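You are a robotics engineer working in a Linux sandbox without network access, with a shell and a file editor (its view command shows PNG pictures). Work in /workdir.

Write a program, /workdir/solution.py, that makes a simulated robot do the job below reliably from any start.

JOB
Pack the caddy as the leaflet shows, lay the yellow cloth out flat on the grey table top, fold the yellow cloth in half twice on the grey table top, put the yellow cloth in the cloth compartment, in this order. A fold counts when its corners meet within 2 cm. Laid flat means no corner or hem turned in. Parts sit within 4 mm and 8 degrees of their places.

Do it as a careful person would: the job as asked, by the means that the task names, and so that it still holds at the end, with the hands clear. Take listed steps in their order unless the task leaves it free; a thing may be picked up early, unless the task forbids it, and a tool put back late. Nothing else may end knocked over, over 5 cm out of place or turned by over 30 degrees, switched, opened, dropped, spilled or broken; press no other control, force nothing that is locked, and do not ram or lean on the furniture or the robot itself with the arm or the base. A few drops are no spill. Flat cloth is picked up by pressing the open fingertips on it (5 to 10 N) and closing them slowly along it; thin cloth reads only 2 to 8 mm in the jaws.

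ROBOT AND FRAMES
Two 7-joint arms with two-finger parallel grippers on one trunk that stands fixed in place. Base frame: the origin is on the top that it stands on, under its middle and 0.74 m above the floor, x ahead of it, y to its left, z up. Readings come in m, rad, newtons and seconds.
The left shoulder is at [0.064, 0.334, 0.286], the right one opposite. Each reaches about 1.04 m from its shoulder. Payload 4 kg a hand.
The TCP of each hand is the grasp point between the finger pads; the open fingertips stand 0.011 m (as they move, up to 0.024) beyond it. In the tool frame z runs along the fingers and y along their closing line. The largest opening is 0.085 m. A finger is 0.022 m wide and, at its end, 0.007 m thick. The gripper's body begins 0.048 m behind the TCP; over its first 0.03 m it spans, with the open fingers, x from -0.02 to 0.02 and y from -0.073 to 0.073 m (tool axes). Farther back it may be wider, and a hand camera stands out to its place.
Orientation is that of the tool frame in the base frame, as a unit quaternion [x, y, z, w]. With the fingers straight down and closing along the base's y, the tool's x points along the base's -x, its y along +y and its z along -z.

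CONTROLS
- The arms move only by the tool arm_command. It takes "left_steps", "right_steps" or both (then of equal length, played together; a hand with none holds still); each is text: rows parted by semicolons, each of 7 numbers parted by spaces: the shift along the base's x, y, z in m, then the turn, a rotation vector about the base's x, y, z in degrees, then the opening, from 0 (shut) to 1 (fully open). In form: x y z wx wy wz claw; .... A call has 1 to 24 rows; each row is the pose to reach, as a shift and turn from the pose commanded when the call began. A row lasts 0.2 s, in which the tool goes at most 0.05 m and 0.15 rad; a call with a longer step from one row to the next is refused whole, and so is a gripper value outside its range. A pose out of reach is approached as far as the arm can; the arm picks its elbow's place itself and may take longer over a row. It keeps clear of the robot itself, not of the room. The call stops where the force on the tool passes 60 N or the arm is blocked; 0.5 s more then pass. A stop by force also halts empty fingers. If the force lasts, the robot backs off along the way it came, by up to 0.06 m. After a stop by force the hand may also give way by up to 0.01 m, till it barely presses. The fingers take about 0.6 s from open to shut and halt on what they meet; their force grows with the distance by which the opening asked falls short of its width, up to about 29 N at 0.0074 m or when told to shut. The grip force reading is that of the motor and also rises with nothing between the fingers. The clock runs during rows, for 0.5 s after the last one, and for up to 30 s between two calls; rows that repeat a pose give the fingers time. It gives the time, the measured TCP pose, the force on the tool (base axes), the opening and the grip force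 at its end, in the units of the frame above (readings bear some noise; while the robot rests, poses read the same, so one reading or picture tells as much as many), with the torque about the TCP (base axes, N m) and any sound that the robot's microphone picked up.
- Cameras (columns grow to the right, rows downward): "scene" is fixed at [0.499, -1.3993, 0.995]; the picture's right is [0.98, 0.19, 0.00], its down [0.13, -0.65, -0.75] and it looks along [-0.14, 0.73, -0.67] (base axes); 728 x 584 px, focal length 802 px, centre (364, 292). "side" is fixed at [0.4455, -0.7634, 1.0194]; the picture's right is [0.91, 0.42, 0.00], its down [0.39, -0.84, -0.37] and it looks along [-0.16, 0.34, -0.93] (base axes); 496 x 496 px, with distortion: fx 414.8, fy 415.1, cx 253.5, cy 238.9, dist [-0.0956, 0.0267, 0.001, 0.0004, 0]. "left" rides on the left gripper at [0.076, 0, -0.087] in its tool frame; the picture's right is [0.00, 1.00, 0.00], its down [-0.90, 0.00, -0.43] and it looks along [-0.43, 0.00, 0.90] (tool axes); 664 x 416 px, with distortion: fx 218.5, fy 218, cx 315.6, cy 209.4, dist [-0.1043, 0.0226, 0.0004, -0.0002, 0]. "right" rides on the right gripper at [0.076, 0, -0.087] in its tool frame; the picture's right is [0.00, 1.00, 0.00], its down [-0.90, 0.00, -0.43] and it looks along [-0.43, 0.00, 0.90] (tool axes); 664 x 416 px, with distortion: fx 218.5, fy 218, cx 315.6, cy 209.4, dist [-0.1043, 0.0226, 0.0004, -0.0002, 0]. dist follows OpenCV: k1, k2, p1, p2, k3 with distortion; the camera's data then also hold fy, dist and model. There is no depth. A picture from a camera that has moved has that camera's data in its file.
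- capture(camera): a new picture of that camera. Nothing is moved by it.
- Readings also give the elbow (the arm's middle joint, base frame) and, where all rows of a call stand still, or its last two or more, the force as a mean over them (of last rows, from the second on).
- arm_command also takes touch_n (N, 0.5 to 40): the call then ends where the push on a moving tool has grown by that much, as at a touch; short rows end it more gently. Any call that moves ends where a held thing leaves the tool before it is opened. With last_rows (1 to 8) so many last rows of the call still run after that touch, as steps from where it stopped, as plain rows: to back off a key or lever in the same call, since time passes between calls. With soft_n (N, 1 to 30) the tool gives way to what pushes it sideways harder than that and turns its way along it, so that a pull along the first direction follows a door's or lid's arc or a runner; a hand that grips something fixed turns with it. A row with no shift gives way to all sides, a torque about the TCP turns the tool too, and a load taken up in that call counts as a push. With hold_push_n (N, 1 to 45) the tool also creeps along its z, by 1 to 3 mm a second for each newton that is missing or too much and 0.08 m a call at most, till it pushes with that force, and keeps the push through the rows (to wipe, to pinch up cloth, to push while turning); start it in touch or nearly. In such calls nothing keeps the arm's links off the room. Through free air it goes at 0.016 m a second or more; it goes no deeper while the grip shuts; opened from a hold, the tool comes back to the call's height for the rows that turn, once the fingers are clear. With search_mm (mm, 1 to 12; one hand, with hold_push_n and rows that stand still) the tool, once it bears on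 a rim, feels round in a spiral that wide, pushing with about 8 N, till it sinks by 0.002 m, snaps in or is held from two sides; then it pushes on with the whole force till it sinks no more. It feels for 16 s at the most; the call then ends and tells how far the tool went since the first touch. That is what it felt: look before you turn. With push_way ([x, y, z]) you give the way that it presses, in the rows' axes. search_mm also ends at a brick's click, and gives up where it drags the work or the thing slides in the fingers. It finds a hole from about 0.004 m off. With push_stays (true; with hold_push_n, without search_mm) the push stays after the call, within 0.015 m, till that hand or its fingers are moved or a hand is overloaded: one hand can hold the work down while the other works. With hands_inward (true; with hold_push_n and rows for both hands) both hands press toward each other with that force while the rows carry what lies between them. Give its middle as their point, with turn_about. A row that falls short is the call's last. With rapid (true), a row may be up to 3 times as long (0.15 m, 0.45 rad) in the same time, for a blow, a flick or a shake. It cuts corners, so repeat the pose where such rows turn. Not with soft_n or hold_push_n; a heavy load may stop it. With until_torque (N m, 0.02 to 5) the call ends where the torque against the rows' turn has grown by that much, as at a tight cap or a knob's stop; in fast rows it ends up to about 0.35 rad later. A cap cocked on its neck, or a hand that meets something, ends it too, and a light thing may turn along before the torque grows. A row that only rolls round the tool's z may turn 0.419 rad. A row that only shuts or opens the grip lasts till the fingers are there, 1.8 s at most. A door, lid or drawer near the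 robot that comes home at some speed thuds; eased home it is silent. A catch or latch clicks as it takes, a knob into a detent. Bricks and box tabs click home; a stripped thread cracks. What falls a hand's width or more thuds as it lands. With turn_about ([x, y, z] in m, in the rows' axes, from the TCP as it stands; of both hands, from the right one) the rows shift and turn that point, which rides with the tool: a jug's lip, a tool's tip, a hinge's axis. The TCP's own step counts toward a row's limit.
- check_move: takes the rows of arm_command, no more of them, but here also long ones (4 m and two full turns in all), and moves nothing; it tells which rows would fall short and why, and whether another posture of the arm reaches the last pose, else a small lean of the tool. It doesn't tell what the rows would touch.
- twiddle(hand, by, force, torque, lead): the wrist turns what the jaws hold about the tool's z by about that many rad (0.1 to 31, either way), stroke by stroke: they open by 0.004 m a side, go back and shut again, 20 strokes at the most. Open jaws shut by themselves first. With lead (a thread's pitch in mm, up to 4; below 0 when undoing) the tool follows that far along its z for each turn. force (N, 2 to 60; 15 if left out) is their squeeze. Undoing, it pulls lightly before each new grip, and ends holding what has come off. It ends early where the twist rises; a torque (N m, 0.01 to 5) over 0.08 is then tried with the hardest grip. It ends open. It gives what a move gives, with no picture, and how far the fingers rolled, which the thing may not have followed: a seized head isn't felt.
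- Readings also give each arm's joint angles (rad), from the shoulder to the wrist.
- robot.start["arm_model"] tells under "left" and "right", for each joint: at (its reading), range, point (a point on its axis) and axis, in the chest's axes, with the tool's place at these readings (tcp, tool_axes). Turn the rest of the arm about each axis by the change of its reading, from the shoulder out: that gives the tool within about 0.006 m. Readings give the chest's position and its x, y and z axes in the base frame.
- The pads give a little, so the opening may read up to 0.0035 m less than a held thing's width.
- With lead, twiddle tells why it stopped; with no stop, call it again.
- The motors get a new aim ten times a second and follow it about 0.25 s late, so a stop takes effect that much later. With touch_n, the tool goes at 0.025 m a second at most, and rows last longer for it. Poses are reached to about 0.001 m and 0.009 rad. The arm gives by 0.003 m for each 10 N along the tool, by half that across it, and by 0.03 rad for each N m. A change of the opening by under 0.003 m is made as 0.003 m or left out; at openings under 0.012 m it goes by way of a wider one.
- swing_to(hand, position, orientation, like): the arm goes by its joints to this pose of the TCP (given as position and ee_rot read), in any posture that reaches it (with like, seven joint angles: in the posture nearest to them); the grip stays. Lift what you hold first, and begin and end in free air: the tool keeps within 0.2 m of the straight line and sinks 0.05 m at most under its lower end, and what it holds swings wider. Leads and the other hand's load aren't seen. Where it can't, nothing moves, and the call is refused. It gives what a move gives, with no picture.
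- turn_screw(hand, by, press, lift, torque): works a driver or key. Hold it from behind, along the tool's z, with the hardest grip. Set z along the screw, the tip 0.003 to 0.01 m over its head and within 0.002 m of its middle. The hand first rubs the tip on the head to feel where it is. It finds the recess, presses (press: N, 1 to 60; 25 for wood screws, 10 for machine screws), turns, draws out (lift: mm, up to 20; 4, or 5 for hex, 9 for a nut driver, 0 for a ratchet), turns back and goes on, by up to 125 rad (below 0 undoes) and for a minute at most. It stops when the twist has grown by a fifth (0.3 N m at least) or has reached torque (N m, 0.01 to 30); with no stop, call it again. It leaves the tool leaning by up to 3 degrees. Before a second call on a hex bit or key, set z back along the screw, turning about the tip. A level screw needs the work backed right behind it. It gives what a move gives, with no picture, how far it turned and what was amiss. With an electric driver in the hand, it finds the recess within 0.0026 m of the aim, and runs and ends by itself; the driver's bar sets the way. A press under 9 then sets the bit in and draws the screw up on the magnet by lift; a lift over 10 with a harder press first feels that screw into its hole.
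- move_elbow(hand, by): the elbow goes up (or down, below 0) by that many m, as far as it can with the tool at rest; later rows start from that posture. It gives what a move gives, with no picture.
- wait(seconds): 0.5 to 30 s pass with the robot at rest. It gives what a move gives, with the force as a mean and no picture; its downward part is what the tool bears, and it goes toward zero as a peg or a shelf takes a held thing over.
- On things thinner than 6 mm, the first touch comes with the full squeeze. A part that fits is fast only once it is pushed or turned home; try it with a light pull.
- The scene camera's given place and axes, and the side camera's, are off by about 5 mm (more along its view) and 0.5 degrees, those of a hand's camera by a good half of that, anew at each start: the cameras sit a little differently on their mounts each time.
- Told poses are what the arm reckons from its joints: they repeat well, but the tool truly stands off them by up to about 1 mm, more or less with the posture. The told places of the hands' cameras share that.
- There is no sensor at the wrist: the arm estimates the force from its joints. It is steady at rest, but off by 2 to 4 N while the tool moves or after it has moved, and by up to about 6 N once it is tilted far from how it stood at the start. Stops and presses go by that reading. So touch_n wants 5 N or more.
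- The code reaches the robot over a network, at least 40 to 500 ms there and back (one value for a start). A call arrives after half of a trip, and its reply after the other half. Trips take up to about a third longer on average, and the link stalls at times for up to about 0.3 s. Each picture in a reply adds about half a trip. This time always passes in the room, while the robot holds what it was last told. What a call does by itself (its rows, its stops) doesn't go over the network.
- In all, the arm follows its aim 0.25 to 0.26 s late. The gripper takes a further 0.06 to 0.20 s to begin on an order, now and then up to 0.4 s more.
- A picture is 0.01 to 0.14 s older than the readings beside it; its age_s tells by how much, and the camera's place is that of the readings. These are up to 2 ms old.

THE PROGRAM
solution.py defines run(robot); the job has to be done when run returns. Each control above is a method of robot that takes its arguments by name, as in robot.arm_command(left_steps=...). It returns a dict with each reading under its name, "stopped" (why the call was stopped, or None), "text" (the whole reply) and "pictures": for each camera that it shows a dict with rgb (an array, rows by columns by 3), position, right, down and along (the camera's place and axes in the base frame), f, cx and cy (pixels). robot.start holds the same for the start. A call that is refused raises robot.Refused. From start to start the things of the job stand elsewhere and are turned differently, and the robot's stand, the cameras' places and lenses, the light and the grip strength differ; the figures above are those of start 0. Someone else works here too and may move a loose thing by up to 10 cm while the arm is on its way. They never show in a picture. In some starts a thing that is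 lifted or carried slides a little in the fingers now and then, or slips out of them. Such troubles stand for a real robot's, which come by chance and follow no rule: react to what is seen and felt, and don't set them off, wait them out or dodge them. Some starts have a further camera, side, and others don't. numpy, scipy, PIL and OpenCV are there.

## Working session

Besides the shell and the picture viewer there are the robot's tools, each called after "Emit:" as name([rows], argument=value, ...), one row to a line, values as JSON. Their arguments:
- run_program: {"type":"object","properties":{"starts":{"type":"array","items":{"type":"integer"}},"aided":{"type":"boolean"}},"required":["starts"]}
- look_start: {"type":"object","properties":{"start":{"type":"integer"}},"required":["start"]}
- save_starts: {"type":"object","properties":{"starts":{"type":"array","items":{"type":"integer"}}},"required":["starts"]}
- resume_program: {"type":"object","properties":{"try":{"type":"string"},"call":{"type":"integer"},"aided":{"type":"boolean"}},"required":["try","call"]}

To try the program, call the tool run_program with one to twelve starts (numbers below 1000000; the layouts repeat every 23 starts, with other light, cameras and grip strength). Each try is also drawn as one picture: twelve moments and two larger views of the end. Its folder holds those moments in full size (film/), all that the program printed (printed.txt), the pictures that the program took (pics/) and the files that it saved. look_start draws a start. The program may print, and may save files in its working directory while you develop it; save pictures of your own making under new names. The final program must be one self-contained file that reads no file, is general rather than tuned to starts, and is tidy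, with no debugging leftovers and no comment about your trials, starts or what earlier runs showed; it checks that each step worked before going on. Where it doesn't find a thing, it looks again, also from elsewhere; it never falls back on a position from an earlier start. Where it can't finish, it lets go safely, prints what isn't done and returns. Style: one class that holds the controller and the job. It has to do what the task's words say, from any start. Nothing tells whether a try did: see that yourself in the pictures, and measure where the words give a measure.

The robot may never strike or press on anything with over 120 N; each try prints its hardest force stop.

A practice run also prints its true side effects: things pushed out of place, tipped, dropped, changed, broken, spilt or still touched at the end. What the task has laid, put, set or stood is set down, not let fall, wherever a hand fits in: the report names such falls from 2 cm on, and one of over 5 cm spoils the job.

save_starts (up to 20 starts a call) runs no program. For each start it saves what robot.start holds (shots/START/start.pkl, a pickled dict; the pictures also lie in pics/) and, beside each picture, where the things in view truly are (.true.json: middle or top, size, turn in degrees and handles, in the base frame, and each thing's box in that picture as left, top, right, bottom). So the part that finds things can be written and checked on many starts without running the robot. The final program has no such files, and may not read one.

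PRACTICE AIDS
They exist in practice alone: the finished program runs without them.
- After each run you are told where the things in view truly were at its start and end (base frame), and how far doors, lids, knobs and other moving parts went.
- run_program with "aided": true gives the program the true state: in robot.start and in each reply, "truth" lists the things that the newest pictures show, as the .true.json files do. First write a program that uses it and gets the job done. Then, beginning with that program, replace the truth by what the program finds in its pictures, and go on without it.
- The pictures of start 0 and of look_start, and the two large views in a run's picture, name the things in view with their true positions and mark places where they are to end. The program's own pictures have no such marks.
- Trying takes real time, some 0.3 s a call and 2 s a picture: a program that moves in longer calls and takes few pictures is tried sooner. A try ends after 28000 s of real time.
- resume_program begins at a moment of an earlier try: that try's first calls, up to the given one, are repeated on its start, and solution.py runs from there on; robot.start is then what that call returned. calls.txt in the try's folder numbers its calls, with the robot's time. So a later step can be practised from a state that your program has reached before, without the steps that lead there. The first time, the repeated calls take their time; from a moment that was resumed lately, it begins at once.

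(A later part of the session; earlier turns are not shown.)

```bash
cd /workdir && cat src/c_control.py src/d_sight.py
```

```text
class Unfinished(Exception):
    """A step of the job could not be done."""


class Job:
    """The robot's controller, its sight, and the steps of the job."""

    def __init__(self, robot):
        self.robot = robot
        self.state = robot.start
        chest = np.array(robot.start["chest position"])
        self.shoulder = {}
        for hand in HANDS:
            points = robot.start["arm_model"][hand]["point"]
            self.shoulder[hand] = chest + [points[0][0], points[0][1], points[1][2]]
        self.opening = {hand: min(robot.start[hand + "_width"], OPEN) for hand in HANDS}
        self.mount = {hand: np.zeros(6) for hand in HANDS}
        self.leaflet = None
        self.caddy = None
        self.parts = {}
        self.packed = []
        self.fallen = set()
        self.held = None
        self.grey = {}
        self.side = None
        self.bay = None

    # ---- Poses and clearance ----

    def bearing(self, hand, poses):
        """The direction from the shoulder to the wrist."""
        poses = np.asarray(poses)
        wrist = poses[..., :2] + HAND_LENGTH * poses[..., 4:6] - self.shoulder[hand][:2]
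        return np.arctan2(wrist[..., 1], wrist[..., 0])

    def unwound(self, hand, poses):
        """The same poses with whole turns added, so that the first lies in the wrist's range."""
        poses = np.array(poses, float)
        first = poses.reshape(-1, 7)[0]
        poses[..., 3] -= 2 * np.pi * np.floor((first[3] - self.bearing(hand, first)) / (2 * np.pi))
        return poses

    def pose(self, hand):
        turn = Rotation.from_quat(self.state[hand + "_ee_rot"])
        back = -turn.apply([0, 0, 1])
        lean = unit(back[:2]) * np.arctan2(np.hypot(back[0], back[1]), back[2])
        ahead = (Rotation.from_rotvec([lean[1], -lean[0], 0]) * turn).apply([-1, 0, 0])
        return self.unwound(
            hand, [*self.state[hand + "_position"], angle_of(ahead), *lean, self.opening[hand]])

    def body(self, hand, poses):
        """Balls that cover the hand and the arm, elbow up: centres for each pose, and radii."""
        local = np.repeat(HAND_BALLS[None, :, :3], len(poses), 0)
        local[..., 1] += poses[:, 6:7] * HAND_BALLS[:, 4]
        turn = attitude(poses).as_matrix()
        centres = poses[:, None, :3] + local @ turn.transpose(0, 2, 1)
        shoulder = self.shoulder[hand]
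        wrist = poses[:, :3] - HAND_LENGTH * turn[:, :, 2]
        span = np.linalg.norm(wrist - shoulder, axis=1, keepdims=True)
        along = (wrist - shoulder) / span
        up = np.array([0, 0, 1]) - along * along[:, 2:]
        up /= np.linalg.norm(up, axis=1, keepdims=True)
        foot = np.minimum((span ** 2 + UPPER_ARM ** 2 - FOREARM ** 2) / (2 * span), UPPER_ARM)
        elbow = shoulder + along * foot + up * np.sqrt(UPPER_ARM ** 2 - foot ** 2)
        forearm = [wrist + (elbow - wrist) * share for share in (0.25, 0.5, 0.75, 1)]
        return (np.concatenate([centres, np.stack(forearm, 1)], 1),
                np.r_[HAND_BALLS[:, 3], [0.05] * 4], span[:, 0])

    def distance(self, points, skip=()):
        """How far points are from the robot's columns and from what stands on the table."""
        flat, height = points[..., :2], points[..., 2]

        def upright(gap, top):
            return np.where((gap > 0) & (height > top), np.hypot(gap, height - top),
                            np.maximum(gap, height - top))

        columns = [((0, 0), 0.06, 0.11), ((-0.03, 0), 0.04, 0.6)]
        columns += [(shoulder[:2], 0.05, 0.34) for shoulder in self.shoulder.values()]
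        for name, foot, axis in self.parts_over_caddy((name, *stance) for name, stance in self.parts.items()):
            if name not in skip:
                part = PARTS[name]
                ends = foot + np.outer((0, 0.5, 1), axis) * part.height
                top = ends[:, 2].max() + part.radius * np.hypot(*axis[:2])
                columns += [(end[:2], part.radius, top) for end in ends[:1 if axis[2] > 0.99 else 3]]
        gaps = [upright(np.linalg.norm(flat - middle, axis=-1) - radius, top)
                for middle, radius, top in columns]
        if self.caddy is not None and "caddy" not in skip:
            beyond = np.abs(self.in_caddy(flat)) - CADDY_SIZE[:2] / 2
            gap = np.linalg.norm(np.maximum(beyond, 0), axis=-1) + np.minimum(beyond.max(-1), 0)
            gaps.append(upright(gap, CADDY_SIZE[2]))
        if self.leaflet is not None:
            gaps.append(self.room_distance(points))
        return np.min(gaps, 0)

    def slack(self, hand, poses, skip=()):
        """For each pose the least margin, in m, to obstacles, to the reach and to the wrist's stop."""
        poses = np.atleast_2d(poses)
        centres, radii, span = self.body(hand, poses)
        clear = (self.distance(centres, skip) - radii).min(1)
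        floor = (centres[:, 8:, 2] - radii[8:]).min(1)
        twist = np.pi - np.abs(poses[:, 3] - self.bearing(hand, poses) - np.pi)
        return np.min([clear, floor, span - 0.25, 0.73 - span, (twist - 0.3) * 0.15], 0)

    def apart(self, left, right):
        """The gap between the two arms, pose by pose."""
        a, a_radii, _ = self.body("left", np.atleast_2d(left))
        b, b_radii, _ = self.body("right", np.atleast_2d(right))
        gaps = np.linalg.norm(a[:, :, None] - b[:, None], axis=-1) - a_radii[:, None] - b_radii
        return gaps.min((1, 2))

    def margin(self, paths, skip=()):
        """The least margin along the paths of one hand or both; a hand with none stands still."""
        both = {hand: paths[hand] if hand in paths else self.pose(hand) for hand in HANDS}
        return min(self.apart(both["left"], both["right"]).min(),
                   *(self.slack(hand, path, skip).min() for hand, path in paths.items()))

    # ---- Motion ----

    def between(self, hand, start, goal, shares, swing):
        """Poses on the way to a goal: straight, or swinging round the shoulder."""
        poses = start + np.outer(shares, goal - start)
        if swing:
            a, b = start[:2] - self.shoulder[hand][:2], goal[:2] - self.shoulder[hand][:2]
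            radius = np.interp(shares, (0, 1), (np.linalg.norm(a), np.linalg.norm(b)))
            angle = np.interp(shares, (0, 1), (angle_of(a), angle_of(b)))
            poses[:, :2] = self.shoulder[hand][:2] + (radius * heading(angle)).T
        return poses

    def rows(self, waypoints, step=ROW_SHIFT, swing=False):
        """Cut the waypoints of one hand or both into rows that begin at the present poses."""
        at = {hand: self.pose(hand) for hand in waypoints}
        paths = {hand: [] for hand in waypoints}
        for goals in zip(*(np.atleast_2d(points) for points in waypoints.values())):
            goals = dict(zip(waypoints, goals))
            count = 1
            for hand, goal in goals.items():
                moves = np.diff(self.between(hand, at[hand], goal, np.linspace(0, 1, 9), swing), axis=0)
                count = max(count, 8 * np.linalg.norm(moves[:, :3], axis=1).max() / step,
                            8 * np.linalg.norm(moves[:, 3:6], axis=1).max() / ROW_TURN)
            shares = np.linspace(0, 1, int(np.ceil(count)) + 1)[1:]
            for hand, goal in goals.items():
                paths[hand].append(self.between(hand, at[hand], goal, shares, swing))
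            at = goals
        return {hand: np.concatenate(legs) for hand, legs in paths.items()}

    def play(self, paths, **options):
        """Send rows to the arms. Tells whether they ran to their end."""
        count = max(len(path) for path in paths.values())
        for chunk in np.array_split(np.arange(count), -(-count // ROWS_A_CALL)):
            steps = {}
            for hand, path in paths.items():
                poses = np.asarray(path)[chunk]
                turns = attitude(poses) * Rotation.from_quat(self.state[hand + "_ee_rot"]).inv()
                table = np.c_[poses[:, :3] - self.state[hand + "_position"],
                              turns.as_rotvec(degrees=True), np.clip(poses[:, 6] / OPEN, 0, 1)]
                steps[hand + "_steps"] = "; ".join(
                    " ".join(f"{value:.5f}" for value in row) for row in table)
                self.opening[hand] = poses[-1, 6]
            self.state = self.robot.arm_command(**steps, **options)
            if self.state["stopped"]:
                return False
        return True

    def move(self, waypoints, step=ROW_SHIFT, **options):
        return self.play(self.rows(waypoints, step), **options)

    def rise(self, hands, height):
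        """Go straight up till the TCP is at least this high."""
        poses = {hand: self.pose(hand) for hand in hands}
        low = {hand: raised(pose, height - pose[2]) for hand, pose in poses.items()
               if pose[2] < height - 0.003}
        return not low or self.move(low)

    def home(self, hand):
        """A pose beside the robot that leaves the cloth and the other arm free."""
        away = -0.6 if hand == "left" else -0.15
        place = self.shoulder[hand][:2] + 0.29 * heading(away)
        return np.array([*place, 0.36, away + 2.3, 0, 0, self.opening[hand]])

    def travel(self, goals):
        """Take hands through free air to their goals, by the first route that is clear."""
        goals = {hand: self.unwound(hand, goal) for hand, goal in goals.items()}
        starts = {hand: self.pose(hand) for hand in HANDS}
        ends = {**starts, **goals}
        needed = min(0.02, *(self.margin({hand: poses[hand] for hand in goals}) if len(goals) == 1
                             else self.margin(poses) for poses in (starts, ends))) - 0.003
        best = None
        for height, first in itertools.product((0, 0.2, 0.28, 0.36), (None, *HANDS)):
            if first and len(goals) == 1:
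                continue
            waypoints = {}
            for hand in goals:
                start, end = (raised(pose, max(height - pose[2], 0))
                              for pose in (starts[hand], ends[hand]))
                middle = [] if first is None else [end if hand == first else start]
                waypoints[hand] = ([start, *middle, end, ends[hand]] if height
                                   else [*middle, end])
            paths = self.rows(waypoints, swing=True)
            margin = self.margin(paths)
            if best is None or margin > best[0] + 0.002:
                best = margin, paths
            if margin >= needed:
                break
        if best[0] < min(needed, 0) - 0.005:
            return False
        return self.play(best[1]) and all(
            np.linalg.norm(self.pose(hand)[:3] - goal[:3]) < 0.01 for hand, goal in goals.items())

    def width(self, hand):
        return self.state[hand + "_width"]

    # ---- Cameras ----

    def look(self, camera="right"):
        return self.view_of(self.robot.capture(camera=camera)["pictures"][camera], camera)

    def view_of(self, picture, camera):
        """A picture with its camera's data as arrays."""
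        view = {"rgb": np.asarray(picture["rgb"]), "camera": camera, "evidence": {},
                "origin": np.array(picture["position"], float),
                "axes": Rotation.from_matrix(
                    np.array([picture[key] for key in ("right", "down", "along")]).T).as_matrix(),
                "focal": np.array([picture["f"], picture.get("fy", picture["f"])]),
                "centre": np.array([picture["cx"], picture["cy"]]),
                "lens": np.array(picture.get("dist", [0] * 5), float)}
        view["free"] = self.past_fingers(view, camera)
        if camera not in self.grey:
            self.grey[camera] = self.table_grey(view)
        smooth = cv2.GaussianBlur(view["rgb"].astype(np.float32), (0, 0), 0.7)
        view["hsv"] = cv2.cvtColor(smooth / self.grey[camera], cv2.COLOR_RGB2HSV)
        return view

    def past_fingers(self, view, hand):
        """The pixels of a hand's picture that its own gripper leaves free."""
        half, reach = self.width(hand) / 2, tip_reach(self.width(hand))
        sections = [(0.012, half - 0.001, half + 0.009, reach + 0.001),
                    (0.013, half - 0.001, half + 0.016, reach - 0.04),
                    (0.021, half * 0.6 - 0.008, half * 0.7 + 0.036, -0.045),
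                    (0.032, -0.001, 0.075, -0.075)]
        turn = Rotation.from_quat(self.state[hand + "_ee_rot"])
        free = np.ones(view["rgb"].shape[:2], np.uint8)
        for side, pair in itertools.product((1, -1), zip(sections, sections[1:])):
            corners = [(sign * x, side * y, z) for x, *ys, z in pair for y in ys for sign in (1, -1)]
            pixels = self.project(view, self.state[hand + "_position"] + turn.apply(corners))
            cv2.fillConvexPoly(free, cv2.convexHull(pixels.astype(np.int32)), 0)
        free[int(0.83 * len(free)):] = 0
        return cv2.erode(free, np.ones((5, 5), np.uint8)).astype(np.float32)

    def table_grey(self, view):
        """The colour that the grey table has in a picture taken from above it."""
        height, width = view["free"].shape
        middle = view["rgb"][height // 8:height // 2, width // 5:-width // 5].reshape(-1, 3).astype(np.float32)
        return np.median(middle[np.ptp(middle, axis=1) < 0.25 * middle.max(1)], 0)

    def evidence(self, view, colour):
        """For each pixel, from -1 to 1, how well it shows a colour; 0 where the gripper hides it."""
        if colour not in view["evidence"]:
            hue, saturation, value = cv2.split(view["hsv"])
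            if colour == "dark":
                lead = np.minimum((0.6 - value) * 6, (0.4 - saturation) * 10)
            elif colour == "foam":
                lead = np.minimum(np.minimum(0.72 - value, value - 0.3), 0.2 - saturation) * 12
            else:
                wanted, tolerance, usual = COLOURS[colour]
                off = (hue - wanted + 180) % 360 - 180
                if wanted < 60:     # glare that fills the red channel turns warm colours yellower
                    off = np.where(view["rgb"][..., 0] > 245, off - np.clip(off, 0, 8), off)
                off = np.abs(off)
                lead = np.minimum((saturation / usual - 0.5) * 4, (1 - off / tolerance) * 4)
                lead = np.minimum(lead, (value - 0.2) * 10)
            if colour in ("green", "teal"):     # close the white lettering on the labels
                lead = cv2.morphologyEx(lead, cv2.MORPH_CLOSE, np.ones((7, 7), np.uint8))
            view["evidence"][colour] = np.clip(lead, -1, 1).astype(np.float32) * view["free"]
        return view["evidence"][colour]

    def eye(self, view):
        """Where a view was taken from, corrected for how the camera sits on its mount."""
        mount = self.mount.get(view["camera"], np.zeros(6))
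        return (view["origin"] + view["axes"] @ mount[:3],
                view["axes"] @ Rotation.from_rotvec(mount[3:]).as_matrix())

    def project(self, view, points):
        origin, axes = self.eye(view)
        local = (np.asarray(points, float) - origin) @ axes
        depth = np.maximum(local[..., 2], 1e-6)
        x, y = np.clip(local[..., 0] / depth, -3, 3), np.clip(local[..., 1] / depth, -3, 3)
        k1, k2, p1, p2, k3 = view["lens"]
        r2 = x * x + y * y
        gain = 1 + r2 * (k1 + r2 * (k2 + r2 * k3))
        bent = np.stack([x * gain + 2 * p1 * x * y + p2 * (r2 + 2 * x * x),
                         y * gain + p1 * (r2 + 2 * y * y) + 2 * p2 * x * y], -1)
        return bent * view["focal"] + view["centre"]

    def cast(self, view, pixels, height):
        """Where the rays through pixels meet a level plane."""
        origin, axes = self.eye(view)
        bent = (np.asarray(pixels, float).reshape(-1, 1, 2) - view["centre"]) / view["focal"]
        flat = cv2.undistortPointsIter(bent, np.eye(3), view["lens"], None, None,
                                       (cv2.TERM_CRITERIA_COUNT, 25, 0))[:, 0]
        rays = np.c_[flat, np.ones(len(flat))] @ axes.T
        return origin[:2] + rays[:, :2] * (height - origin[2]) / np.minimum(rays[:, 2:], -1e-3)

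    def sample(self, view, image, points):
        """An image's values where a grid of points falls in it; zero outside."""
        pixels = self.project(view, points).astype(np.float32)
        return cv2.remap(image, pixels[..., 0], pixels[..., 1], cv2.INTER_LINEAR)

    def viewpoint(self, hand, target, height, yaw):
        """The pose from which a hand's camera has a spot on the table in the clear part of its picture."""
        place = np.asarray(target) + heading(yaw) * (0.076 - 0.14 * (height + 0.087))
        return self.unwound(hand, [*place, height, yaw, 0, 0, OPEN])
```

```bash
cd /workdir && cat src/e_room.py src/f_parts.py
```

```text
    # ---- Leaflet and caddy ----

    def find_leaflet(self, views, near=None):
        """Place the leaflet by the lower and left edges of its face. Tells whether it was seen."""
        along = np.linspace(0.01, 0.4, 14)
        slope = np.linspace(0.01, 0.16, 10)

        def rim(inset):
            spots = np.r_[np.c_[along, np.full(14, inset)], np.c_[np.full(10, inset), slope]]
            rise = np.maximum(spots[:, 1], 0)
            return np.c_[spots[:, 0], spots[:, 1] - rise * (1 - np.sin(LEAFLET_LEAN)),
                         rise * np.cos(LEAFLET_LEAN)]

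        spots = np.r_[rim(0.007), rim(-0.007)]
        signs = np.repeat((1, -1), len(spots) // 2) / len(spots)

        def score(frames):
            axes = heading(frames[:, 2]).T[:, None]
            flat = frames[:, None, :2] + spots[:, :1] * axes + spots[:, 1:2] * axes[..., ::-1] * (-1, 1)
            points = np.dstack([flat, np.broadcast_to(spots[:, 2], flat.shape[:2])])
            return sum(self.sample(view, self.evidence(view, "paper"), points) @ signs for view in views)

        if near is None:
            shifts = np.array(list(itertools.product(np.arange(-0.5, 0.2, 0.008), np.arange(0.06, 0.36, 0.008))))
            corners = placed(np.array([*self.caddy[:2], WALL[0] - np.pi / 2]), shifts)
            frames = [level(corners, WALL[0] - np.pi / 2 + turn) for turn in np.arange(-0.3, 0.31, 0.04)]
            near = np.concatenate(frames)[np.concatenate([score(group) for group in frames]).argmax()]
        frame, value = climb(lambda trial: score(trial[None])[0], near, (0.004, 0.004, 0.02), 2)
        if value > 0.3:
            self.leaflet = frame
        return value > 0.3

    def room_distance(self, points):
        """How far points are from the leaning leaflet and from the wall behind it."""
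        edge = heading(self.leaflet[2])
        offset, height = points[..., :2] - self.leaflet[:2], points[..., 2]
        along, back = offset @ edge, offset @ across(edge)
        beyond = np.stack([
            np.maximum(-along, along - LEAFLET_SIZE[0]),
            np.maximum(height * np.sin(LEAFLET_LEAN) - back * np.cos(LEAFLET_LEAN),
                       back - LEAFLET_SIZE[1]),
            height - LEAFLET_SIZE[2]], -1)
        leaflet = np.linalg.norm(np.maximum(beyond, 0), axis=-1) + np.minimum(beyond.max(-1), 0)
        return np.minimum(leaflet, WALL[1] - points[..., :2] @ heading(WALL[0]))

    def in_caddy(self, points):
        """Points on the table in the caddy's own axes."""
        axis = heading(self.caddy[2])
        return (points - self.caddy[:2]) @ np.c_[axis, across(axis)]

    def seat(self, name, frame=None):
        """Where a part's foot is once it is packed."""
        return level(placed(self.caddy if frame is None else frame, PARTS[name].hole[:2]), CADDY_FLOOR)

    def parts_over_caddy(self, held, frame=None):
        return [*held, *((name, self.seat(name, frame), UP) for name in self.packed)]

    def match_caddy(self, view, held, middle, reach, yaws, cell):
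        """The caddy's frame that best fits the blue and the foam in a picture, and the share that fits."""
        half = int(0.21 / cell)
        span = np.arange(-half - int(reach / cell), half + int(reach / cell) + 1) * cell
        grid = np.dstack(np.meshgrid(span, span, indexing="ij"))
        shown = 1 - self.covered(view, self.parts_over_caddy(held))
        *maps, visible = (self.sample(view, image * shown, level(grid + middle, FOAM_TOP)) for image in (
            self.evidence(view, "blue"), self.evidence(view, "foam"), view["free"]))
        window = grid[len(span) // 2 - half:len(span) // 2 + half + 1,
                      len(span) // 2 - half:len(span) // 2 + half + 1]
        best = (-np.inf, None)
        for yaw in yaws:
            local = window @ np.c_[heading(yaw), across(heading(yaw))]
            beyond = (np.abs(local) - CADDY_SIZE[:2] / 2).max(-1)
            foam = (beyond < -0.004) & (local[..., 0] > FOAM_FROM)
            holes = np.any([np.linalg.norm(local - part.hole[:2], axis=-1) < part.hole[2]
                            for part in PARTS.values()], 0)
            ring = (beyond > 0) & (beyond < 0.02)
            patterns = [1.0 * ((beyond < 0) & ~foam) - ring - (foam & ~holes),
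                        1.0 * (foam & ~holes) - 0.5 * (foam & holes)]
            weight = np.abs(patterns).sum(0)
            blue, grey, seen = (cv2.matchTemplate(image, pattern.astype(np.float32), cv2.TM_CCORR)
                                for image, pattern in zip((*maps, visible), (*patterns, weight)))
            fit = (blue + grey) / (seen + 0.1 * weight.sum())
            if fit.max() > best[0]:
                shift = (np.array(np.unravel_index(fit.argmax(), fit.shape)) - len(fit) // 2) * cell
                best = fit.max(), np.array([*(middle + shift), yaw])
        return best[1], best[0]

    def find_caddy(self, view, held=()):
        """The caddy's frame to a few mm, or None: first where it stood, then all over the picture."""
        frame, share = self.caddy, 0
        if frame is not None:
            frame, share = self.match_caddy(view, held, frame[:2], 0.012, frame[2] + np.arange(-2, 3) * 0.02, 0.002)
        if share < 0.55:
            middle = self.cast(view, view["centre"], 0)[0] if self.caddy is None else self.caddy[:2]
            rough, _ = self.match_caddy(view, held, middle, 0.3, np.radians(np.arange(0, 360, 5)), 0.006)
            frame, share = self.match_caddy(view, held, rough[:2], 0.012, rough[2] + np.arange(-3, 4) * 0.02, 0.002)
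        self.share = share
        return frame if share > 0.4 else None

    def hole_rims(self, view, frame, reach, hidden):
        """Pixels on the rims of the empty holes, with each one's hole."""
        image = cv2.GaussianBlur(np.log(view["rgb"].astype(np.float32) + 12), (0, 0), 0.7)
        offsets = np.arange(-reach, reach, 0.0002)
        found = []
        for name, part in PARTS.items():
            if name in self.packed:
                continue
            rays = circle(36)[:, None] * (part.hole[2] + offsets)[:, None]
            points = level(placed(frame, part.hole[:2] + rays), FOAM_TOP)
            slopes = np.linalg.norm(
                ndimage.gaussian_filter1d(self.sample(view, image, points), 2, 1, order=1), axis=2)
            seen = self.sample(view, view["free"] * (1 - hidden), points).min(1) > 0.99
            for ray, slope in zip(points[seen], slopes[seen]):
                before, here, after = slope[:-2], slope[1:-1], slope[2:]
                peaks = np.flatnonzero((here > before) & (here >= after) & (here > 0.45 * slope.max()))
                if len(peaks):
                    k = peaks[-1]
                    share = 0.5 * (before[k] - after[k]) / (before[k] - 2 * here[k] + after[k])
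                    found.append([*self.project(view, ray[k + 1] + share * (ray[1] - ray[0])), *part.hole])
        return np.reshape(found, (-1, 5))

    def rim_errors(self, view, frame, rims):
        spots = self.cast(view, rims[:, :2], FOAM_TOP)
        return np.linalg.norm(spots - placed(frame, rims[:, 2:4]), axis=1) - rims[:, 4]

    def gauge_caddy(self, view, held=(), tolerance=0.0006):
        """The caddy's frame from the rims of its empty holes, and those rims; None if they don't show."""
        frame = rough = self.find_caddy(view, held)
        if frame is None:
            return None, None
        hidden = self.covered(view, self.parts_over_caddy(held, frame))
        for reach in (0.004, 0.0014 + tolerance):
            rims = self.hole_rims(view, frame, reach, hidden)
            if len(rims) < 14:
                return None, None
            frame = optimize.least_squares(
                lambda trial: np.r_[self.rim_errors(view, trial, rims), (trial - rough) * (0.05, 0.05, 0.02)],
                frame, loss="soft_l1", f_scale=tolerance / 2, x_scale=(1, 1, 10)).x
        sharp = np.abs(self.rim_errors(view, frame, rims)) < tolerance
        return (frame, rims[sharp]) if sharp.mean() > 0.6 else (None, None)

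    def calibrate(self, views):
        """Find how the right camera sits on its mount from views of the holes from several sides."""
        def errors(values):
            self.mount["right"] = values[3:]
            return np.concatenate([self.rim_errors(view, values[:3], rims) for view, rims in sightings]
                                  + [values[3:] * np.repeat((0.7, 0.45), 3)])

        for tolerance in (0.004, 0.0012, 0.0006):
            sightings = [(view, self.gauge_caddy(view, tolerance=tolerance)[1]) for view in views]
            sightings = [(view, rims) for view, rims in sightings if rims is not None]
            if len(sightings) < 3:
                return False
            values = optimize.least_squares(errors, np.r_[self.caddy, self.mount["right"]], x_scale="jac").x
            self.caddy, spread = values[:3], np.median(np.abs(errors(values)))
        return spread < 0.0004

    # ---- Seeing the parts ----

    def outlines(self, view, name, foot, axis):
        """The outlines of a part's pieces in a picture with their colours, the farthest first."""
        side = unit(np.cross(axis, (0.6, 0.64, 0.48)))
        ring = circle(20) @ np.array([side, np.cross(axis, side)])
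        pieces = PARTS[name].pieces
        ends = np.array([[foot + axis * z + ring * radius for z, radius in ((z0, r0), (z1, r1))]
                         for z0, z1, r0, r1, _ in pieces])
        pixels = self.project(view, ends).reshape(len(pieces), -1, 2).astype(np.float32)
        eye = (self.eye(view)[0] - foot) @ axis
        order = np.argsort([-abs((z0 + z1) / 2 - eye) for z0, z1, *_ in pieces])
        return [(cv2.convexHull(pixels[k])[:, 0], pieces[k][4]) for k in order]

    def covered(self, view, things):
        """The pixels that parts, given by name, foot and axis, cover, with a margin."""
        mask = np.zeros(view["free"].shape, np.uint8)
        for thing in things:
            for outline, _ in self.outlines(view, *thing):
                cv2.fillConvexPoly(mask, outline.round().astype(np.int32), 1)
        return cv2.dilate(mask, np.ones((9, 9), np.uint8))

    def part_scorer(self, view, name, around, ignore=0):
        """A function that tells how well the part, at a foot and axis near a point, explains a picture.

        It gives the sum of the evidence for the part's colours under it, and the area that shows them.
        """
        middle = self.project(view, around)
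        half = int(view["focal"][0] * 0.08 / max((around - view["origin"]) @ view["axes"][:, 2], 0.1)) + 6
        zoom = max(1, min(4, 130 // half))
        corner = middle.round() - half
        shift = np.array([[1, 0, corner[0] + 0.5 / zoom - 0.5], [0, 1, corner[1] + 0.5 / zoom - 0.5]])
        shift[:, :2] /= zoom
        size = (2 * half * zoom,) * 2
        colours = {piece[4] for piece in PARTS[name].pieces} - {None}
        maps = {colour: cv2.warpAffine(self.evidence(view, colour) * (1 - ignore), shift, size,
                                       flags=cv2.INTER_LINEAR | cv2.WARP_INVERSE_MAP) for colour in colours}
        codes = {colour: code + 1 for code, colour in enumerate(colours)}

        def score(foot, axis):
            drawn = np.zeros(size, np.uint8)
            for outline, colour in self.outlines(view, name, foot, axis):
                cv2.fillConvexPoly(drawn, ((outline - shift[:, 2]) * zoom * 16).astype(np.int32),
                                   codes.get(colour, 0), shift=4)
            total = area = 0
            for colour, code in codes.items():
                mask = cv2.compare(drawn, code, cv2.CMP_EQ)
                count = cv2.countNonZero(mask)
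                total += cv2.mean(maps[colour], mask)[0] * count
                area += count
            return total / zoom ** 2, area / zoom ** 2

        return score

    def fit_part(self, view, name, foot, axis, ways, ignore=0):
        """Shift a part along given ways, and swing it if it lies, till it fits a picture."""
        part = PARTS[name]
        middle = foot + axis * part.height / 2
        score = self.part_scorer(view, name, middle, ignore)
        lying = axis[2] < 0.5

        def stance(values):
            swung = Rotation.from_rotvec(UP * values[-1] * 40).apply(axis) if lying else axis
            return middle + values[:len(ways)] @ ways - swung * part.height / 2, swung

        count = len(ways) + lying
        values, total = climb(lambda trial: score(*stance(trial))[0], np.zeros(count), [0.004] * count, 6)
        return Sighting(*stance(values), total, total / max(score(*stance(values))[1], 1))

    def caddy_pixels(self, view):
        """The pixels that the caddy covers."""
        corners = np.array([(1, 1), (1, -1), (-1, -1), (-1, 1)]) * (CADDY_SIZE[:2] / 2 + 0.003)
        rim = np.linspace(corners, np.roll(corners, -1, 0), 9, axis=1).reshape(-1, 2)
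        mask = np.zeros(view["free"].shape, np.uint8)
        for height in (0, CADDY_SIZE[2] / 2, CADDY_SIZE[2]):
            cv2.fillPoly(mask, [self.project(view, level(placed(self.caddy, rim), height)).astype(np.int32)], 1)
        return mask

    def support(self, place):
        """The height of what is under a spot: table, compartment or foam."""
        local = self.in_caddy(place)
        if (np.abs(local) > CADDY_SIZE[:2] / 2).any():
            return 0.0
        return FOAM_TOP if local[0] > FOAM_FROM else CADDY_FLOOR

    def on_table(self, place):
        """Whether a spot is in front of the leaflet and the wall, clear of the robot and in its reach."""
        reach = np.linalg.norm(place - self.shoulder["right"][:2])
        return (self.room_distance(level(place, 0.01)) > 0 and 0.06 < reach < 0.85
                and np.linalg.norm(place) > 0.08)

    def find_part(self, view, name, near=None, fallen=False):
        """Where a picture shows a part, or None. A part that has fallen may lie, also in the caddy."""
        part = PARTS[name]
        colour = next(piece[4] for piece in part.pieces if piece[4])
        rise = np.mean([piece[:2] for piece in part.pieces if piece[4] == colour])
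        ignore = self.covered(view, self.parts_over_caddy(()))
        if colour in ("blue", "dark"):
            ignore = ignore | self.caddy_pixels(view)
        mask = (self.evidence(view, colour) * (1 - ignore) > 0.3).astype(np.uint8)
        _, _, stats, middles = cv2.connectedComponentsWithStats(
            cv2.morphologyEx(mask, cv2.MORPH_CLOSE, np.ones((3, 3), np.uint8)))
        found = []
        for area, middle in zip(stats[1:, cv2.CC_STAT_AREA], middles[1:]):
            floor = self.support(self.cast(view, middle, FOAM_TOP + part.radius)[0]) if fallen else 0
            place = self.cast(view, middle, floor + rise)[0]
            pixel = (level(place, rise) - view["origin"]) @ view["axes"][:, 2] / view["focal"][0]
            if (not 0.08 < area * (pixel / part.radius) ** 2 < 20 or not self.on_table(place)
                    or near is not None and np.linalg.norm(place - near[:2]) > 0.16):
                continue
            away = unit(place - view["origin"][:2]) * part.radius
            guesses = [[(level(place + share * away, floor), UP) for share in (0, 0.4, 0.8)]]
            if fallen:
                spot = level(self.cast(view, middle, floor + part.radius)[0], floor + part.radius)
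                guesses.append([(spot - axis * rise, axis) for axis in level(circle(16), 0)])
            score = self.part_scorer(view, name, level(place, floor + rise), ignore)
            fits = [self.fit_part(view, name, *max(group, key=lambda guess: score(*guess)[0]), LEVEL_WAYS, ignore)
                    for group in guesses]
            best = max(fits, key=lambda fit: fit.total)
            if best.share > 0.45 and best.total > 0.35 * area:
                found.append(best)
        return max(found, key=lambda fit: fit.share, default=None)

    def note_parts(self, view):
        """Bring the places of the loose parts up to date. Gives the names of those that were seen."""
        seen = []
        for name in PARTS:
            if name not in self.packed and name != self.held:
                near = self.parts[name][0] if name in self.parts else None
                sighting = self.find_part(view, name, near, name in self.fallen)
                if sighting:
                    self.parts[name] = sighting[:2]
                    seen.append(name)
        return seen
```

```bash
cd /workdir && cat src/f_pack.py src/g_cloth.py src/z_tail.py; cat aid.py
```

```text
    # ---- Looking round ----

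    def lookouts(self):
        """Pictures of the table from one place after another."""
        table = np.array([0, 0, WALL[0] - np.pi / 2])
        for along, toward, facing in LOOKOUTS:
            pose = self.viewpoint("right", placed(table, (along, toward)), LOOK_HEIGHT, table[2] + np.radians(facing))
            if self.travel({"right": pose}):
                yield self.look()

    def survey(self):
        """Find the caddy, the leaflet and the parts, and learn how the right camera sits."""
        self.rise(HANDS, LOOK_HEIGHT)
        self.travel({hand: self.home(hand) for hand in HANDS})
        views = []
        for view in self.lookouts():
            views.append(view)
            if self.caddy is None:
                self.caddy = self.find_caddy(view)
            if self.caddy is not None and len(views) > 1 and self.find_leaflet(views):
                break
        else:
            raise Unfinished("the caddy and the leaflet were not found")
        for view in views[::-1]:
            self.note_parts(view)
        close = []
        for turn in (225, 135, 45, 315, 180, 90):
            poses = [self.viewpoint("right", placed(self.caddy, (0.095, 0)), height, np.radians(turn))
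                     for height in (0.14, 0.17, 0.2, 0.24)]
            pose = next((pose for pose in poses if self.slack("right", pose)[0] > 0.02), None)
            if pose is not None and self.travel({"right": pose}):
                close.append(self.look())
            if len(close) >= 4 and self.calibrate(close):
                return
        if not self.calibrate(close):
            raise Unfinished("the caddy's holes could not be made out")

    def search_part(self, name):
        """Look for a part from higher up, then from the lookouts."""
        self.parts.pop(name, None)
        self.rise(["right"], 0.2)
        for view in itertools.chain([self.look()], self.lookouts()):
            frame = self.find_caddy(view)
            if frame is not None and np.linalg.norm(frame[:2] - self.caddy[:2]) > 0.012:
                self.caddy = frame
            if name in self.note_parts(view):
                return True
        return False

    # ---- Packing ----

    def grip_pose(self, name, yaw, pitch, opening):
        """The pose in which the right hand takes hold of a part where it now is."""
        part = PARTS[name]
        foot, axis = self.parts[name]
        if axis[2] > 0.5:
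            point = foot + axis * part.tips - level(heading(yaw), 0) * np.tan(pitch) * 0.004
        else:
            point = foot + axis * part.height / 2 - UP * (part.radius - 0.003)
            point[:2] -= heading(yaw) * np.tan(pitch) * part.radius / 2
        pose = tip_pose(point, yaw, heading(yaw) * pitch, part.width)
        pose[6] = opening
        return self.unwound("right", pose)

    def best_pose(self, poses, skip, rise):
        """Of poses for the right hand the one with the most room, also on the way down to it."""
        slack = np.min([self.slack("right", raised(poses, lift), skip) for lift in (0, rise / 2, rise)], 0)
        worth = (np.minimum(slack, 0.012) + 0.1 * np.minimum(slack, 0.04)
                 - 0.012 * np.linalg.norm(poses[:, 4:6], axis=1)
                 - 0.0004 * np.abs(poses[:, 3] - self.pose("right")[3]))
        return poses[worth.argmax()] if slack[worth.argmax()] > -0.008 else None

    def plan_grip(self, name):
        """A pose to take a part in. A lying one is taken leaning toward its top, to be stood up."""
        axis = self.parts[name][1]
        ways = itertools.product(np.radians(np.arange(0, 360, 10)), np.linspace(-0.6, 0.6, 13))
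        if axis[2] < 0.5:
            ways = [(angle_of(axis) + turn, np.cos(turn) * pitch)
                    for turn in (0, np.pi) for pitch in (0.7, 0.8, 0.9, 1.0)]
        opening = min(2 * PARTS[name].radius + 0.02, OPEN)
        return self.best_pose(np.array([self.grip_pose(name, *way, opening) for way in ways]), [name], 0.1)

    def approach(self, name):
        """Bring the open fingers round a part, following it if it is moved. Gives the pose, or None."""
        part = PARTS[name]
        for _ in range(6):
            if name not in self.parts and not self.search_part(name):
                return None
            foot = self.parts[name][0]
            grip = self.plan_grip(name)
            if grip is None:
                return None
            above = raised(grip, max(0.05, part.height - part.tips + 0.012 + part.radius * np.hypot(*grip[4:6])))
            self.rise(["right"], 0.15)
            if not (self.travel({"right": raised(above, max(0.15 - above[2], 0))}) and self.move({"right": above})):
                return None
            for lift, limit in ((above[2] - grip[2], 0.008), (0, 0.005)):
                if name not in self.note_parts(self.look()):
                    del self.parts[name]
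                    break
                if np.linalg.norm(self.parts[name][0] - foot) > limit:
                    break
                foot = self.parts[name][0]
                yaw = grip[3] if self.parts[name][1][2] > 0.5 else grip[3] + np.arcsin(
                    np.sin(angle_of(self.parts[name][1]) - grip[3]) * np.cos(angle_of(self.parts[name][1]) - grip[3]))
                grip = self.grip_pose(name, yaw, grip[4:6] @ heading(grip[3]), grip[6])
                if lift == 0:
                    return grip if self.move({"right": grip}) else None
                if not (self.move({"right": raised(grip, lift)}) and self.move({"right": grip}, 0.005, touch_n=10)):
                    break
            self.move({"right": raised(self.pose("right"), above[2] - grip[2])}, 0.02)
        return None

    def in_hand(self, hold):
        """Where a held part's foot and axis now are; a hold has them in the tool's axes."""
        pose = self.pose("right")
        return pose[:3] + attitude(pose).apply(hold[0]), attitude(pose).apply(hold[1])

    def holds(self):
        return self.width("right") > 0.015

    def take(self, name):
        """Pick a part up and lift it over the others. Gives the hold, or None."""
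        pose = self.approach(name)
        if pose is None:
            return None
        pose[6] = 0
        self.move({"right": pose})
        if not PARTS[name].width - 0.011 < self.width("right") < 2 * PARTS[name].radius + 0.004:
            self.release(0.02)
            return None
        pose = self.pose("right")
        foot, axis = self.parts.pop(name)
        hold = attitude(pose).inv().apply([foot - pose[:3], axis]) * (1, 0, 1)
        self.held = name
        if self.move({"right": [raised(pose, 0.02), raised(pose, 0.115 - foot[2])]}, 0.02) and self.holds():
            return hold
        return self.lose()

    def lose(self):
        """Note that the held part has left the fingers."""
        if self.holds():
            raise Unfinished(f"the arm was stopped with the {self.held} in its fingers")
        self.fallen.add(self.held)
        self.held = None
        self.robot.wait(seconds=1)

    def release(self, gap=0.008):
        pose = self.pose("right")
        pose[6] = min(max(self.width("right"), 2 * PARTS[self.held].radius if self.held == "air blower" else 0) + gap, OPEN)
        self.held = None
        self.move({"right": pose})
        self.move({"right": raised(pose, 0.1)}, 0.025)

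    def standing_poses(self, hold, foot):
        """Poses, at every yaw, that stand a held part upright on a spot, with the fingers just open."""
        pitch = np.arctan2(hold[1][0], -hold[1][2])
        poses = np.array([[0, 0, 0, yaw, *heading(yaw) * pitch, PARTS[self.held].width + 0.008]
                          for yaw in np.radians(np.arange(0, 360, 10))])
        poses[:, :3] = foot - attitude(poses).apply(hold[0])
        return np.array([self.unwound("right", pose) for pose in poses])

    def slid(self, view, hold):
        """The hold as it is after the part may have slid down in the fingers."""
        foot, axis = self.in_hand(hold)
        ignore = 0
        fit = self.fit_part(view, self.held, foot - axis * 0.003, axis, axis[None], ignore)
        drop = (foot - fit.foot) @ axis
        return hold - np.outer((np.clip(drop, 0, 0.025) * (fit.share > 0.4), 0), hold[1])

    def stand_on_table(self, hold):
        """Stand the held part on a free spot nearby, to take it afresh."""
        here = self.pose("right")[:2]
        spots = [here + step * way for step in (0, 0.04, 0.08, 0.12, 0.16, 0.2) for way in circle(12)]
        spots = [spot for spot in spots if self.distance(level(spot, 0.01)) > 0.05
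                 and 0.27 < np.linalg.norm(spot - self.shoulder["right"][:2]) < 0.55
                 and -0.12 < spot @ heading(WALL[0])]
        for spot in spots:
            pose = self.best_pose(self.standing_poses(hold, level(spot, 0)), [], 0.11)
            if pose is not None and self.slack("right", pose)[0] > 0.004:
                pose[6] = 0
                if not (self.travel({"right": raised(pose, 0.115)}) and self.move({"right": raised(pose, 0.025)}, 0.025)):
                    return self.lose()
                self.move({"right": raised(pose, -0.006)}, 0.003, touch_n=6)
                self.parts[self.held] = level(spot, 0), UP
                return self.release(0.014)
        raise Unfinished(f"there is no free spot for the {self.held}")

    def insert(self, hold):
        """Carry the held part to its hole and seat it. Tells whether it went in."""
        name = self.held
        for _ in range(3):
            pose = self.best_pose(self.standing_poses(hold, self.seat(name)), ["caddy"], 0.11)
            if pose is None:
                return False
            pose[6] = 0
            behind = raised(pose, 0.11)
            behind[:2] -= heading(pose[3]) * 0.04
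            if not (self.travel({"right": behind}) and self.holds()):
                return False
            view = self.look()
            hold = self.slid(view, hold)
            before = self.seat(name)
            held = [(name, *self.in_hand(hold))]
            frame = self.gauge_caddy(view, held)[0]
            if frame is None:
                frame = self.find_caddy(view, held)
            if frame is not None and np.linalg.norm(self.seat(name, frame) - before) > 0.003 * (frame is None):
                self.caddy = frame
            if np.linalg.norm(self.seat(name) - before) > 0.012:
                continue
            pose[:3] = self.seat(name) - attitude(pose).apply(hold[0])
            if not (self.move({"right": [raised(pose, 0.105), raised(pose, 0.035)]}, 0.025) and self.holds()):
                return False
            self.move({"right": raised(pose, -0.006)}, 0.003, touch_n=6)
            if self.pose("right")[2] - pose[2] > 0.011:
                self.play({"right": [self.pose("right")] * 2}, hold_push_n=9, search_mm=4, push_way=[0, 0, -1])
            if self.pose("right")[2] - pose[2] < 0.011:
                return self.holds()
            self.move({"right": raised(self.pose("right"), 0.09)}, 0.02)
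        return False

    def seated(self, name, view):
        """Whether a picture shows a part down in its hole."""
        others = [thing for thing in self.parts_over_caddy(()) if thing[0] != name
                  and np.linalg.norm(thing[1] - view["origin"]) < np.linalg.norm(self.seat(name) - view["origin"])]
        fit = self.fit_part(view, name, self.seat(name), UP, LEVEL_WAYS, self.covered(view, others))
        self.last_fit = fit
        return fit.share > 0.3 and np.linalg.norm(fit.foot - self.seat(name)) < 0.006

    def pack_part(self, name):
        for _ in range(6):
            hold = self.take(name)
            if hold is None:
                continue
            upright = self.in_hand(hold)[1][2] > 0.5
            if upright and self.insert(hold):
                self.release()
                self.packed.append(name)
                view = self.look()
                frame = self.gauge_caddy(view)[0]
                self.caddy = self.caddy if frame is None else frame
                if self.seated(name, view):
                    return
                self.packed.remove(name)
                self.fallen.add(name)
            elif self.holds():
                self.stand_on_table(hold)
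            else:
                self.lose()
        raise Unfinished(f"the {name} could not be packed")

    # ---- Handling cloth ----

    def pinch(self, poses, slides):
        """Press open fingertips on the cloth and shut them while the hands slide as given."""
        if not (self.rise(HANDS, 0.11)
                and self.travel({hand: raised(pose, 0.09) for hand, pose in poses.items()})
                and self.move({hand: raised(pose, 0.002) for hand, pose in poses.items()})):
            return False
        paths = {}
        for hand, pose in poses.items():
            openings = np.r_[pose[6], np.linspace(pose[6], 0.008, 7), 0]
            paths[hand] = np.tile(self.pose(hand), (len(openings), 1))
            paths[hand][:, :2] += np.outer(1 - openings / pose[6], slides[hand])
            paths[hand][:, 6] = openings
        self.play(paths, hold_push_n=7)
        if any(self.state[hand + "_grip_force"] < 9 for hand in poses):
            self.play({hand: [self.pose(hand)] * 2 for hand in poses})
        return all(self.width(hand) > 0.001 for hand in poses)

    def let_go(self, hands, opening=0.03, slides=None):
        """Open and rise. With slides the fingertips press as they open, which smooths the pleats out."""
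        shares = np.r_[0, 0, np.linspace(0, 1, 7)[1:]] if slides else np.array([0.5, 1, 1])
        paths = {}
        for hand in hands:
            paths[hand] = np.tile(self.pose(hand), (len(shares), 1))
            paths[hand][:, 6] = shares * opening
            if slides:
                paths[hand][:, :2] += np.outer(shares, slides[hand])
        self.play(paths, **({"hold_push_n": 5} if slides else {}))
        self.move({hand: raised(self.pose(hand), 0.09) for hand in hands})

    def track(self, hand, tips, yaws, opening, pitches):
        """Poses that take the fingertips along a line, pitched about the closing axis where needed."""
        pitches = np.asarray(pitches)
        poses = np.zeros((len(tips), len(pitches), 7))
        poses[..., 3] = yaws[:, None]
        poses[..., 4:6] = heading(yaws).T[:, None] * pitches[:, None]
        poses[0, :, 6] = opening
        turn = attitude(poses.reshape(-1, 7)).as_matrix().reshape(*poses.shape[:2], 3, 3)
        poses[..., :3] = tips[:, None] - turn[..., 2] * tip_reach(poses[..., 6:])
        poses[..., 2] += np.abs(np.sin(pitches)) * FINGER_WIDTH / 2
        poses = self.unwound(hand, poses)
        slack = self.slack(hand, poses.reshape(-1, 7)).reshape(poses.shape[:2])
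        cost = 20 * np.maximum(0.02 - slack, 0) + 0.05 * np.abs(pitches)
        change = 0.15 * np.abs(pitches[:, None] - pitches) + np.maximum(
            np.abs(pitches[:, None] - pitches) - 0.2, 0)
        total, came_from = cost[0], []
        for row in cost[1:]:
            came_from.append((total + change).argmin(1))
            total = (total + change).min(1) + row
        chosen = [total.argmin()]
        for links in came_from[::-1]:
            chosen.insert(0, links[chosen[0]])
        picked = np.arange(len(tips)), chosen
        return poses[picked], slack[picked].min(), total.min() / len(tips)

    def plan_hands(self, tips, yaws, opening, splay=0.0):
        """The best poses for hands whose fingertips are to follow lines; each may be turned half round."""
        pitches = np.linspace(-0.6, 0.6, 9)
        options = []
        for hand in tips:
            options.append([])
            for flip in (0, np.pi):
                allowed = pitches
                if splay:
                    outward = tips[hand][0, :2] - np.mean([line[0, :2] for line in tips.values()], 0)
                    allowed = np.arange(splay, 0.61, 0.1) * np.sign(heading(yaws[hand][0] + flip) @ outward)
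                options[-1].append(self.track(hand, tips[hand], yaws[hand] + flip, opening, allowed))
        plans = []
        for choice in itertools.product(*options):
            paths = {hand: option[0] for hand, option in zip(tips, choice)}
            margin = min(option[1] for option in choice)
            if len(paths) == 2:
                margin = min(margin, self.apart(paths["left"], paths["right"]).min())
            plans.append((min(margin, 0.02) - 0.02 * sum(option[2] for option in choice), margin, paths))
        return max(plans, key=lambda plan: plan[0])

    def lay_lines(self, points, closing, slides, centre, depth, place, turned, forward, floor=0.0):
        """Fingertip lines and yaws that lift cloth by points and draw it down on the table.

        The points' middle ends at the place, moving in the direction forward, after they have
        been turned about it. The cloth hangs by the depth below them.
        """
        held = {hand: points[hand] + slides[hand] for hand in points}
        middle = np.mean(list(held.values()), 0)
        top = depth + 0.04 + floor
        start = place - forward * (depth + 0.01)
        shares = np.linspace(0, 1, 2 + int(abs(turned) / 0.2))[1:]
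        keys = [(middle, 0, 0.05), ((middle + centre) / 2, 0, top * 0.55), (centre, 0, top)]
        keys += [(centre + (start - centre) * share, turned * share, top) for share in shares]
        keys += [(start + forward * ahead, turned, floor + height) for ahead, height in (
            (0.015, depth - 0.01), (0.4 * depth + 0.015, 0.6 * depth),
            (depth - 0.025, 0.03), (depth + 0.01, 0.003))]
        tips, yaws = {}, {}
        for hand, point in held.items():
            arm = point - middle
            tips[hand] = np.array([[*points[hand], 0]] + [
                [*(spot + 0.99 * (arm * np.cos(turn) + across(arm) * np.sin(turn))), height]
                for spot, turn, height in keys])
            yaws[hand] = angle_of(across(closing[hand])) + np.array([0] + [key[1] for key in keys])
        return tips, yaws

    def lift_and_lay(self, paths, slides):
        """Pinch at the first poses and follow the rest. Tells whether the cloth stayed in the fingers."""
        if not self.pinch({hand: path[0] for hand, path in paths.items()}, slides):
            return False
        waypoints = {hand: path[1:] for hand, path in paths.items()}
        return (self.move({hand: path[:-4] for hand, path in waypoints.items()}, 0.03)
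                and self.move({hand: path[-4:] for hand, path in waypoints.items()}, 0.022)
                and all(self.width(hand) > 0.0005 for hand in paths))

    def plan_lay(self, grips, centre, depth, shape, opening, crosswise=True, splay=0.0, sequel=None):
        """Choose hands and a free place on the table for lifting the cloth by grips and laying it down.

        A grip is a point, the fingers' closing direction and the hand's slide as they shut. The
        cloth comes to lie behind the grips, on the side where its centre is now. The shape lists
        points of the laid cloth, sideways and back from the grips, with the room each needs.
        """
        points = np.array([grip[0] for grip in grips])
        middle = points.mean(0)
        forward = unit(middle - centre)
        if len(grips) == 2:
            forward = across(unit(points[1] - points[0]))
            forward *= np.sign(forward @ (middle - centre))
        shifts = np.array(list(itertools.product(np.arange(-0.08, 0.1, 0.02), np.arange(-0.12, 0.15, 0.03))))
        candidates = []
        for angle in np.radians(np.arange(0, 360, 15)):
            ahead = heading(angle)
            turned = (angle - angle_of(forward) + np.pi) % (2 * np.pi) - np.pi
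            places = BENCH + shifts + ahead * depth / 2
            outline = places[:, None] + shape[:, :1] * across(ahead) - shape[:, 1:2] * ahead
            room = np.min([self.distance(np.dstack([outline, np.full(outline.shape[:2], height)])) - need
                           for height, need in ((0.0, 0.01), (0.09, shape[:, 2]))], (0, 2))
            worth = (np.minimum(room, 0.015) - 0.06 * np.linalg.norm(shifts, axis=1) - 0.002 * abs(turned)
                     - 0.012 * ahead[1 if crosswise else 0] ** 2)
            candidates += [(worth[k], places[k], ahead, turned) for k in np.argsort(-worth)[:8]]
        best = None
        for worth, place, ahead, turned in sorted(candidates, key=lambda item: -item[0]):
            if best and worth + 0.02 < best[0] + 0.003:
                break
            worth += sequel(place, ahead) if sequel else 0
            for hands in itertools.permutations(HANDS, len(grips)):
                held, closing, slides = ({hand: grip[k] for hand, grip in zip(hands, grips)} for k in range(3))
                tips, yaws = self.lay_lines(held, closing, slides, centre, depth, place, turned, ahead)
                if len(hands) == 2 and min(tips["left"][:, 1] - tips["right"][:, 1]) < -0.06:
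                    continue
                score, margin, paths = self.plan_hands(tips, yaws, opening, splay)
                if best is None or worth + score > best[0]:
                    best = worth + score, {"paths": paths, "slides": slides, "margin": margin,
                                           "place": place, "forward": ahead, "turned": turned}
        return best[1] if best and best[1]["margin"] > -0.003 else None


def run(robot):
    Job(robot).run()
"""dev subclass: logging, truth"""
import sys, time, pickle, traceback
from core import *
import core
np.set_printoptions(precision=3,suppress=True,linewidth=200)
class Tap:
    def __init__(s,robot,job): s._r=robot; s._j=job; s.start=robot.start; s.Refused=robot.Refused; s.n=0
    def __getattr__(s,k):
        f=getattr(s._r,k)
        def g(**kw):
            t=time.time(); r=f(**kw); s.n+=1; j=s._j
            if 'truth' in r and k=='capture': j.truth.update({a['name']:a for a in r['truth']})
            if k=='capture':
                c=kw['camera']; j.shots.append(dict(cam=c,tag=j.tag,pic=r['pictures'][c],truth=r.get('truth'),n=s.n,mount=j.mount.get(c,np.zeros(6)).copy(),read={a:b for a,b in j.state.items() if a not in('pictures','truth','arm_model','text')},marks=[]))
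                cl={a['name']:a for a in r.get('truth') or []}.get('yellow cloth')
                j.log(f'[{s.n}] cap {len(j.shots)-1} {c} {j.tag}',cl and (cl['own_corners'],cl['lies_open']) or '')
            elif 'left_position' in r:
                for h in HANDS:
                    if h+'_steps' in kw or kw.get('hand')==h:
                        j.log(f"[{s.n}] t={r['time']:.0f} rt={time.time()-t:.0f} {h[0]} n={kw.get(h+'_steps','').count(';')+1} p={r[h+'_position']} F={r[h+'_wrist_force']} w={r[h+'_width']} g={r[h+'_grip_force']} q={np.round(r[h+'_joint angles'],1).tolist()} {str(r['stopped'] or '')[:100]}")
            return r
        return g
class Dev(Job):
    def __init__(s,robot):
        s.LOG=open('log.txt','w'); s.shots=[]; s.tag=''; s.truth={a['name']:a for a in robot.start.get('truth') or []}
        st=dict(robot.start)
        if 'arm_model' not in st:
            S=pickle.load(open('/workdir/shots/1/start.pkl','rb')); st['arm_model']=S['arm_model']; st['chest position']=S['chest position']
        t=Tap(robot,s); t.start=st
        Job.__init__(s,t)
        for h in HANDS:
            if st[h+'_grip_force']>8: s.opening[h]=0.0
    def log(s,*a): print(*a,file=s.LOG,flush=True)
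    def note(s,*a): s.log('##',*a)
    def cap(s,c,tag): s.tag=tag; v=s.look(c); s.tag=''; return v
    def own(s): return np.array(s.truth['yellow cloth']['own_corners'])[:,:2]
    def dump(s): pickle.dump(s.shots,open('shots.pkl','wb'))
def main(robot,job,cls=Dev):
    d=cls(robot)
    try: job(d)
    except Exception: traceback.print_exc()
    d.dump()
def true_room(d,T):
    l=T['leaflet']; ex=heading(np.radians(l['yaw'])); c=np.array(l['centre'][:2])-ex*.21-across(ex)*.0965
    d.leaflet=np.r_[c,np.radians(l['yaw'])]
    cd=T['optics caddy']; d.caddy=np.array([*cd['centre'][:2],np.radians(cd['yaw'])])
def layout(k):
    import json
    T={}
    for c in('scene','left','right','side'):
        for t in json.load(open(f'/workdir/shots/{k%23}/pics/000_{c}.true.json'))['things']: T[t['name']]=t
    return T
def my_start():
    import os,re
    return int(re.search(r'start(\d+)',os.getcwd()).group(1))
```

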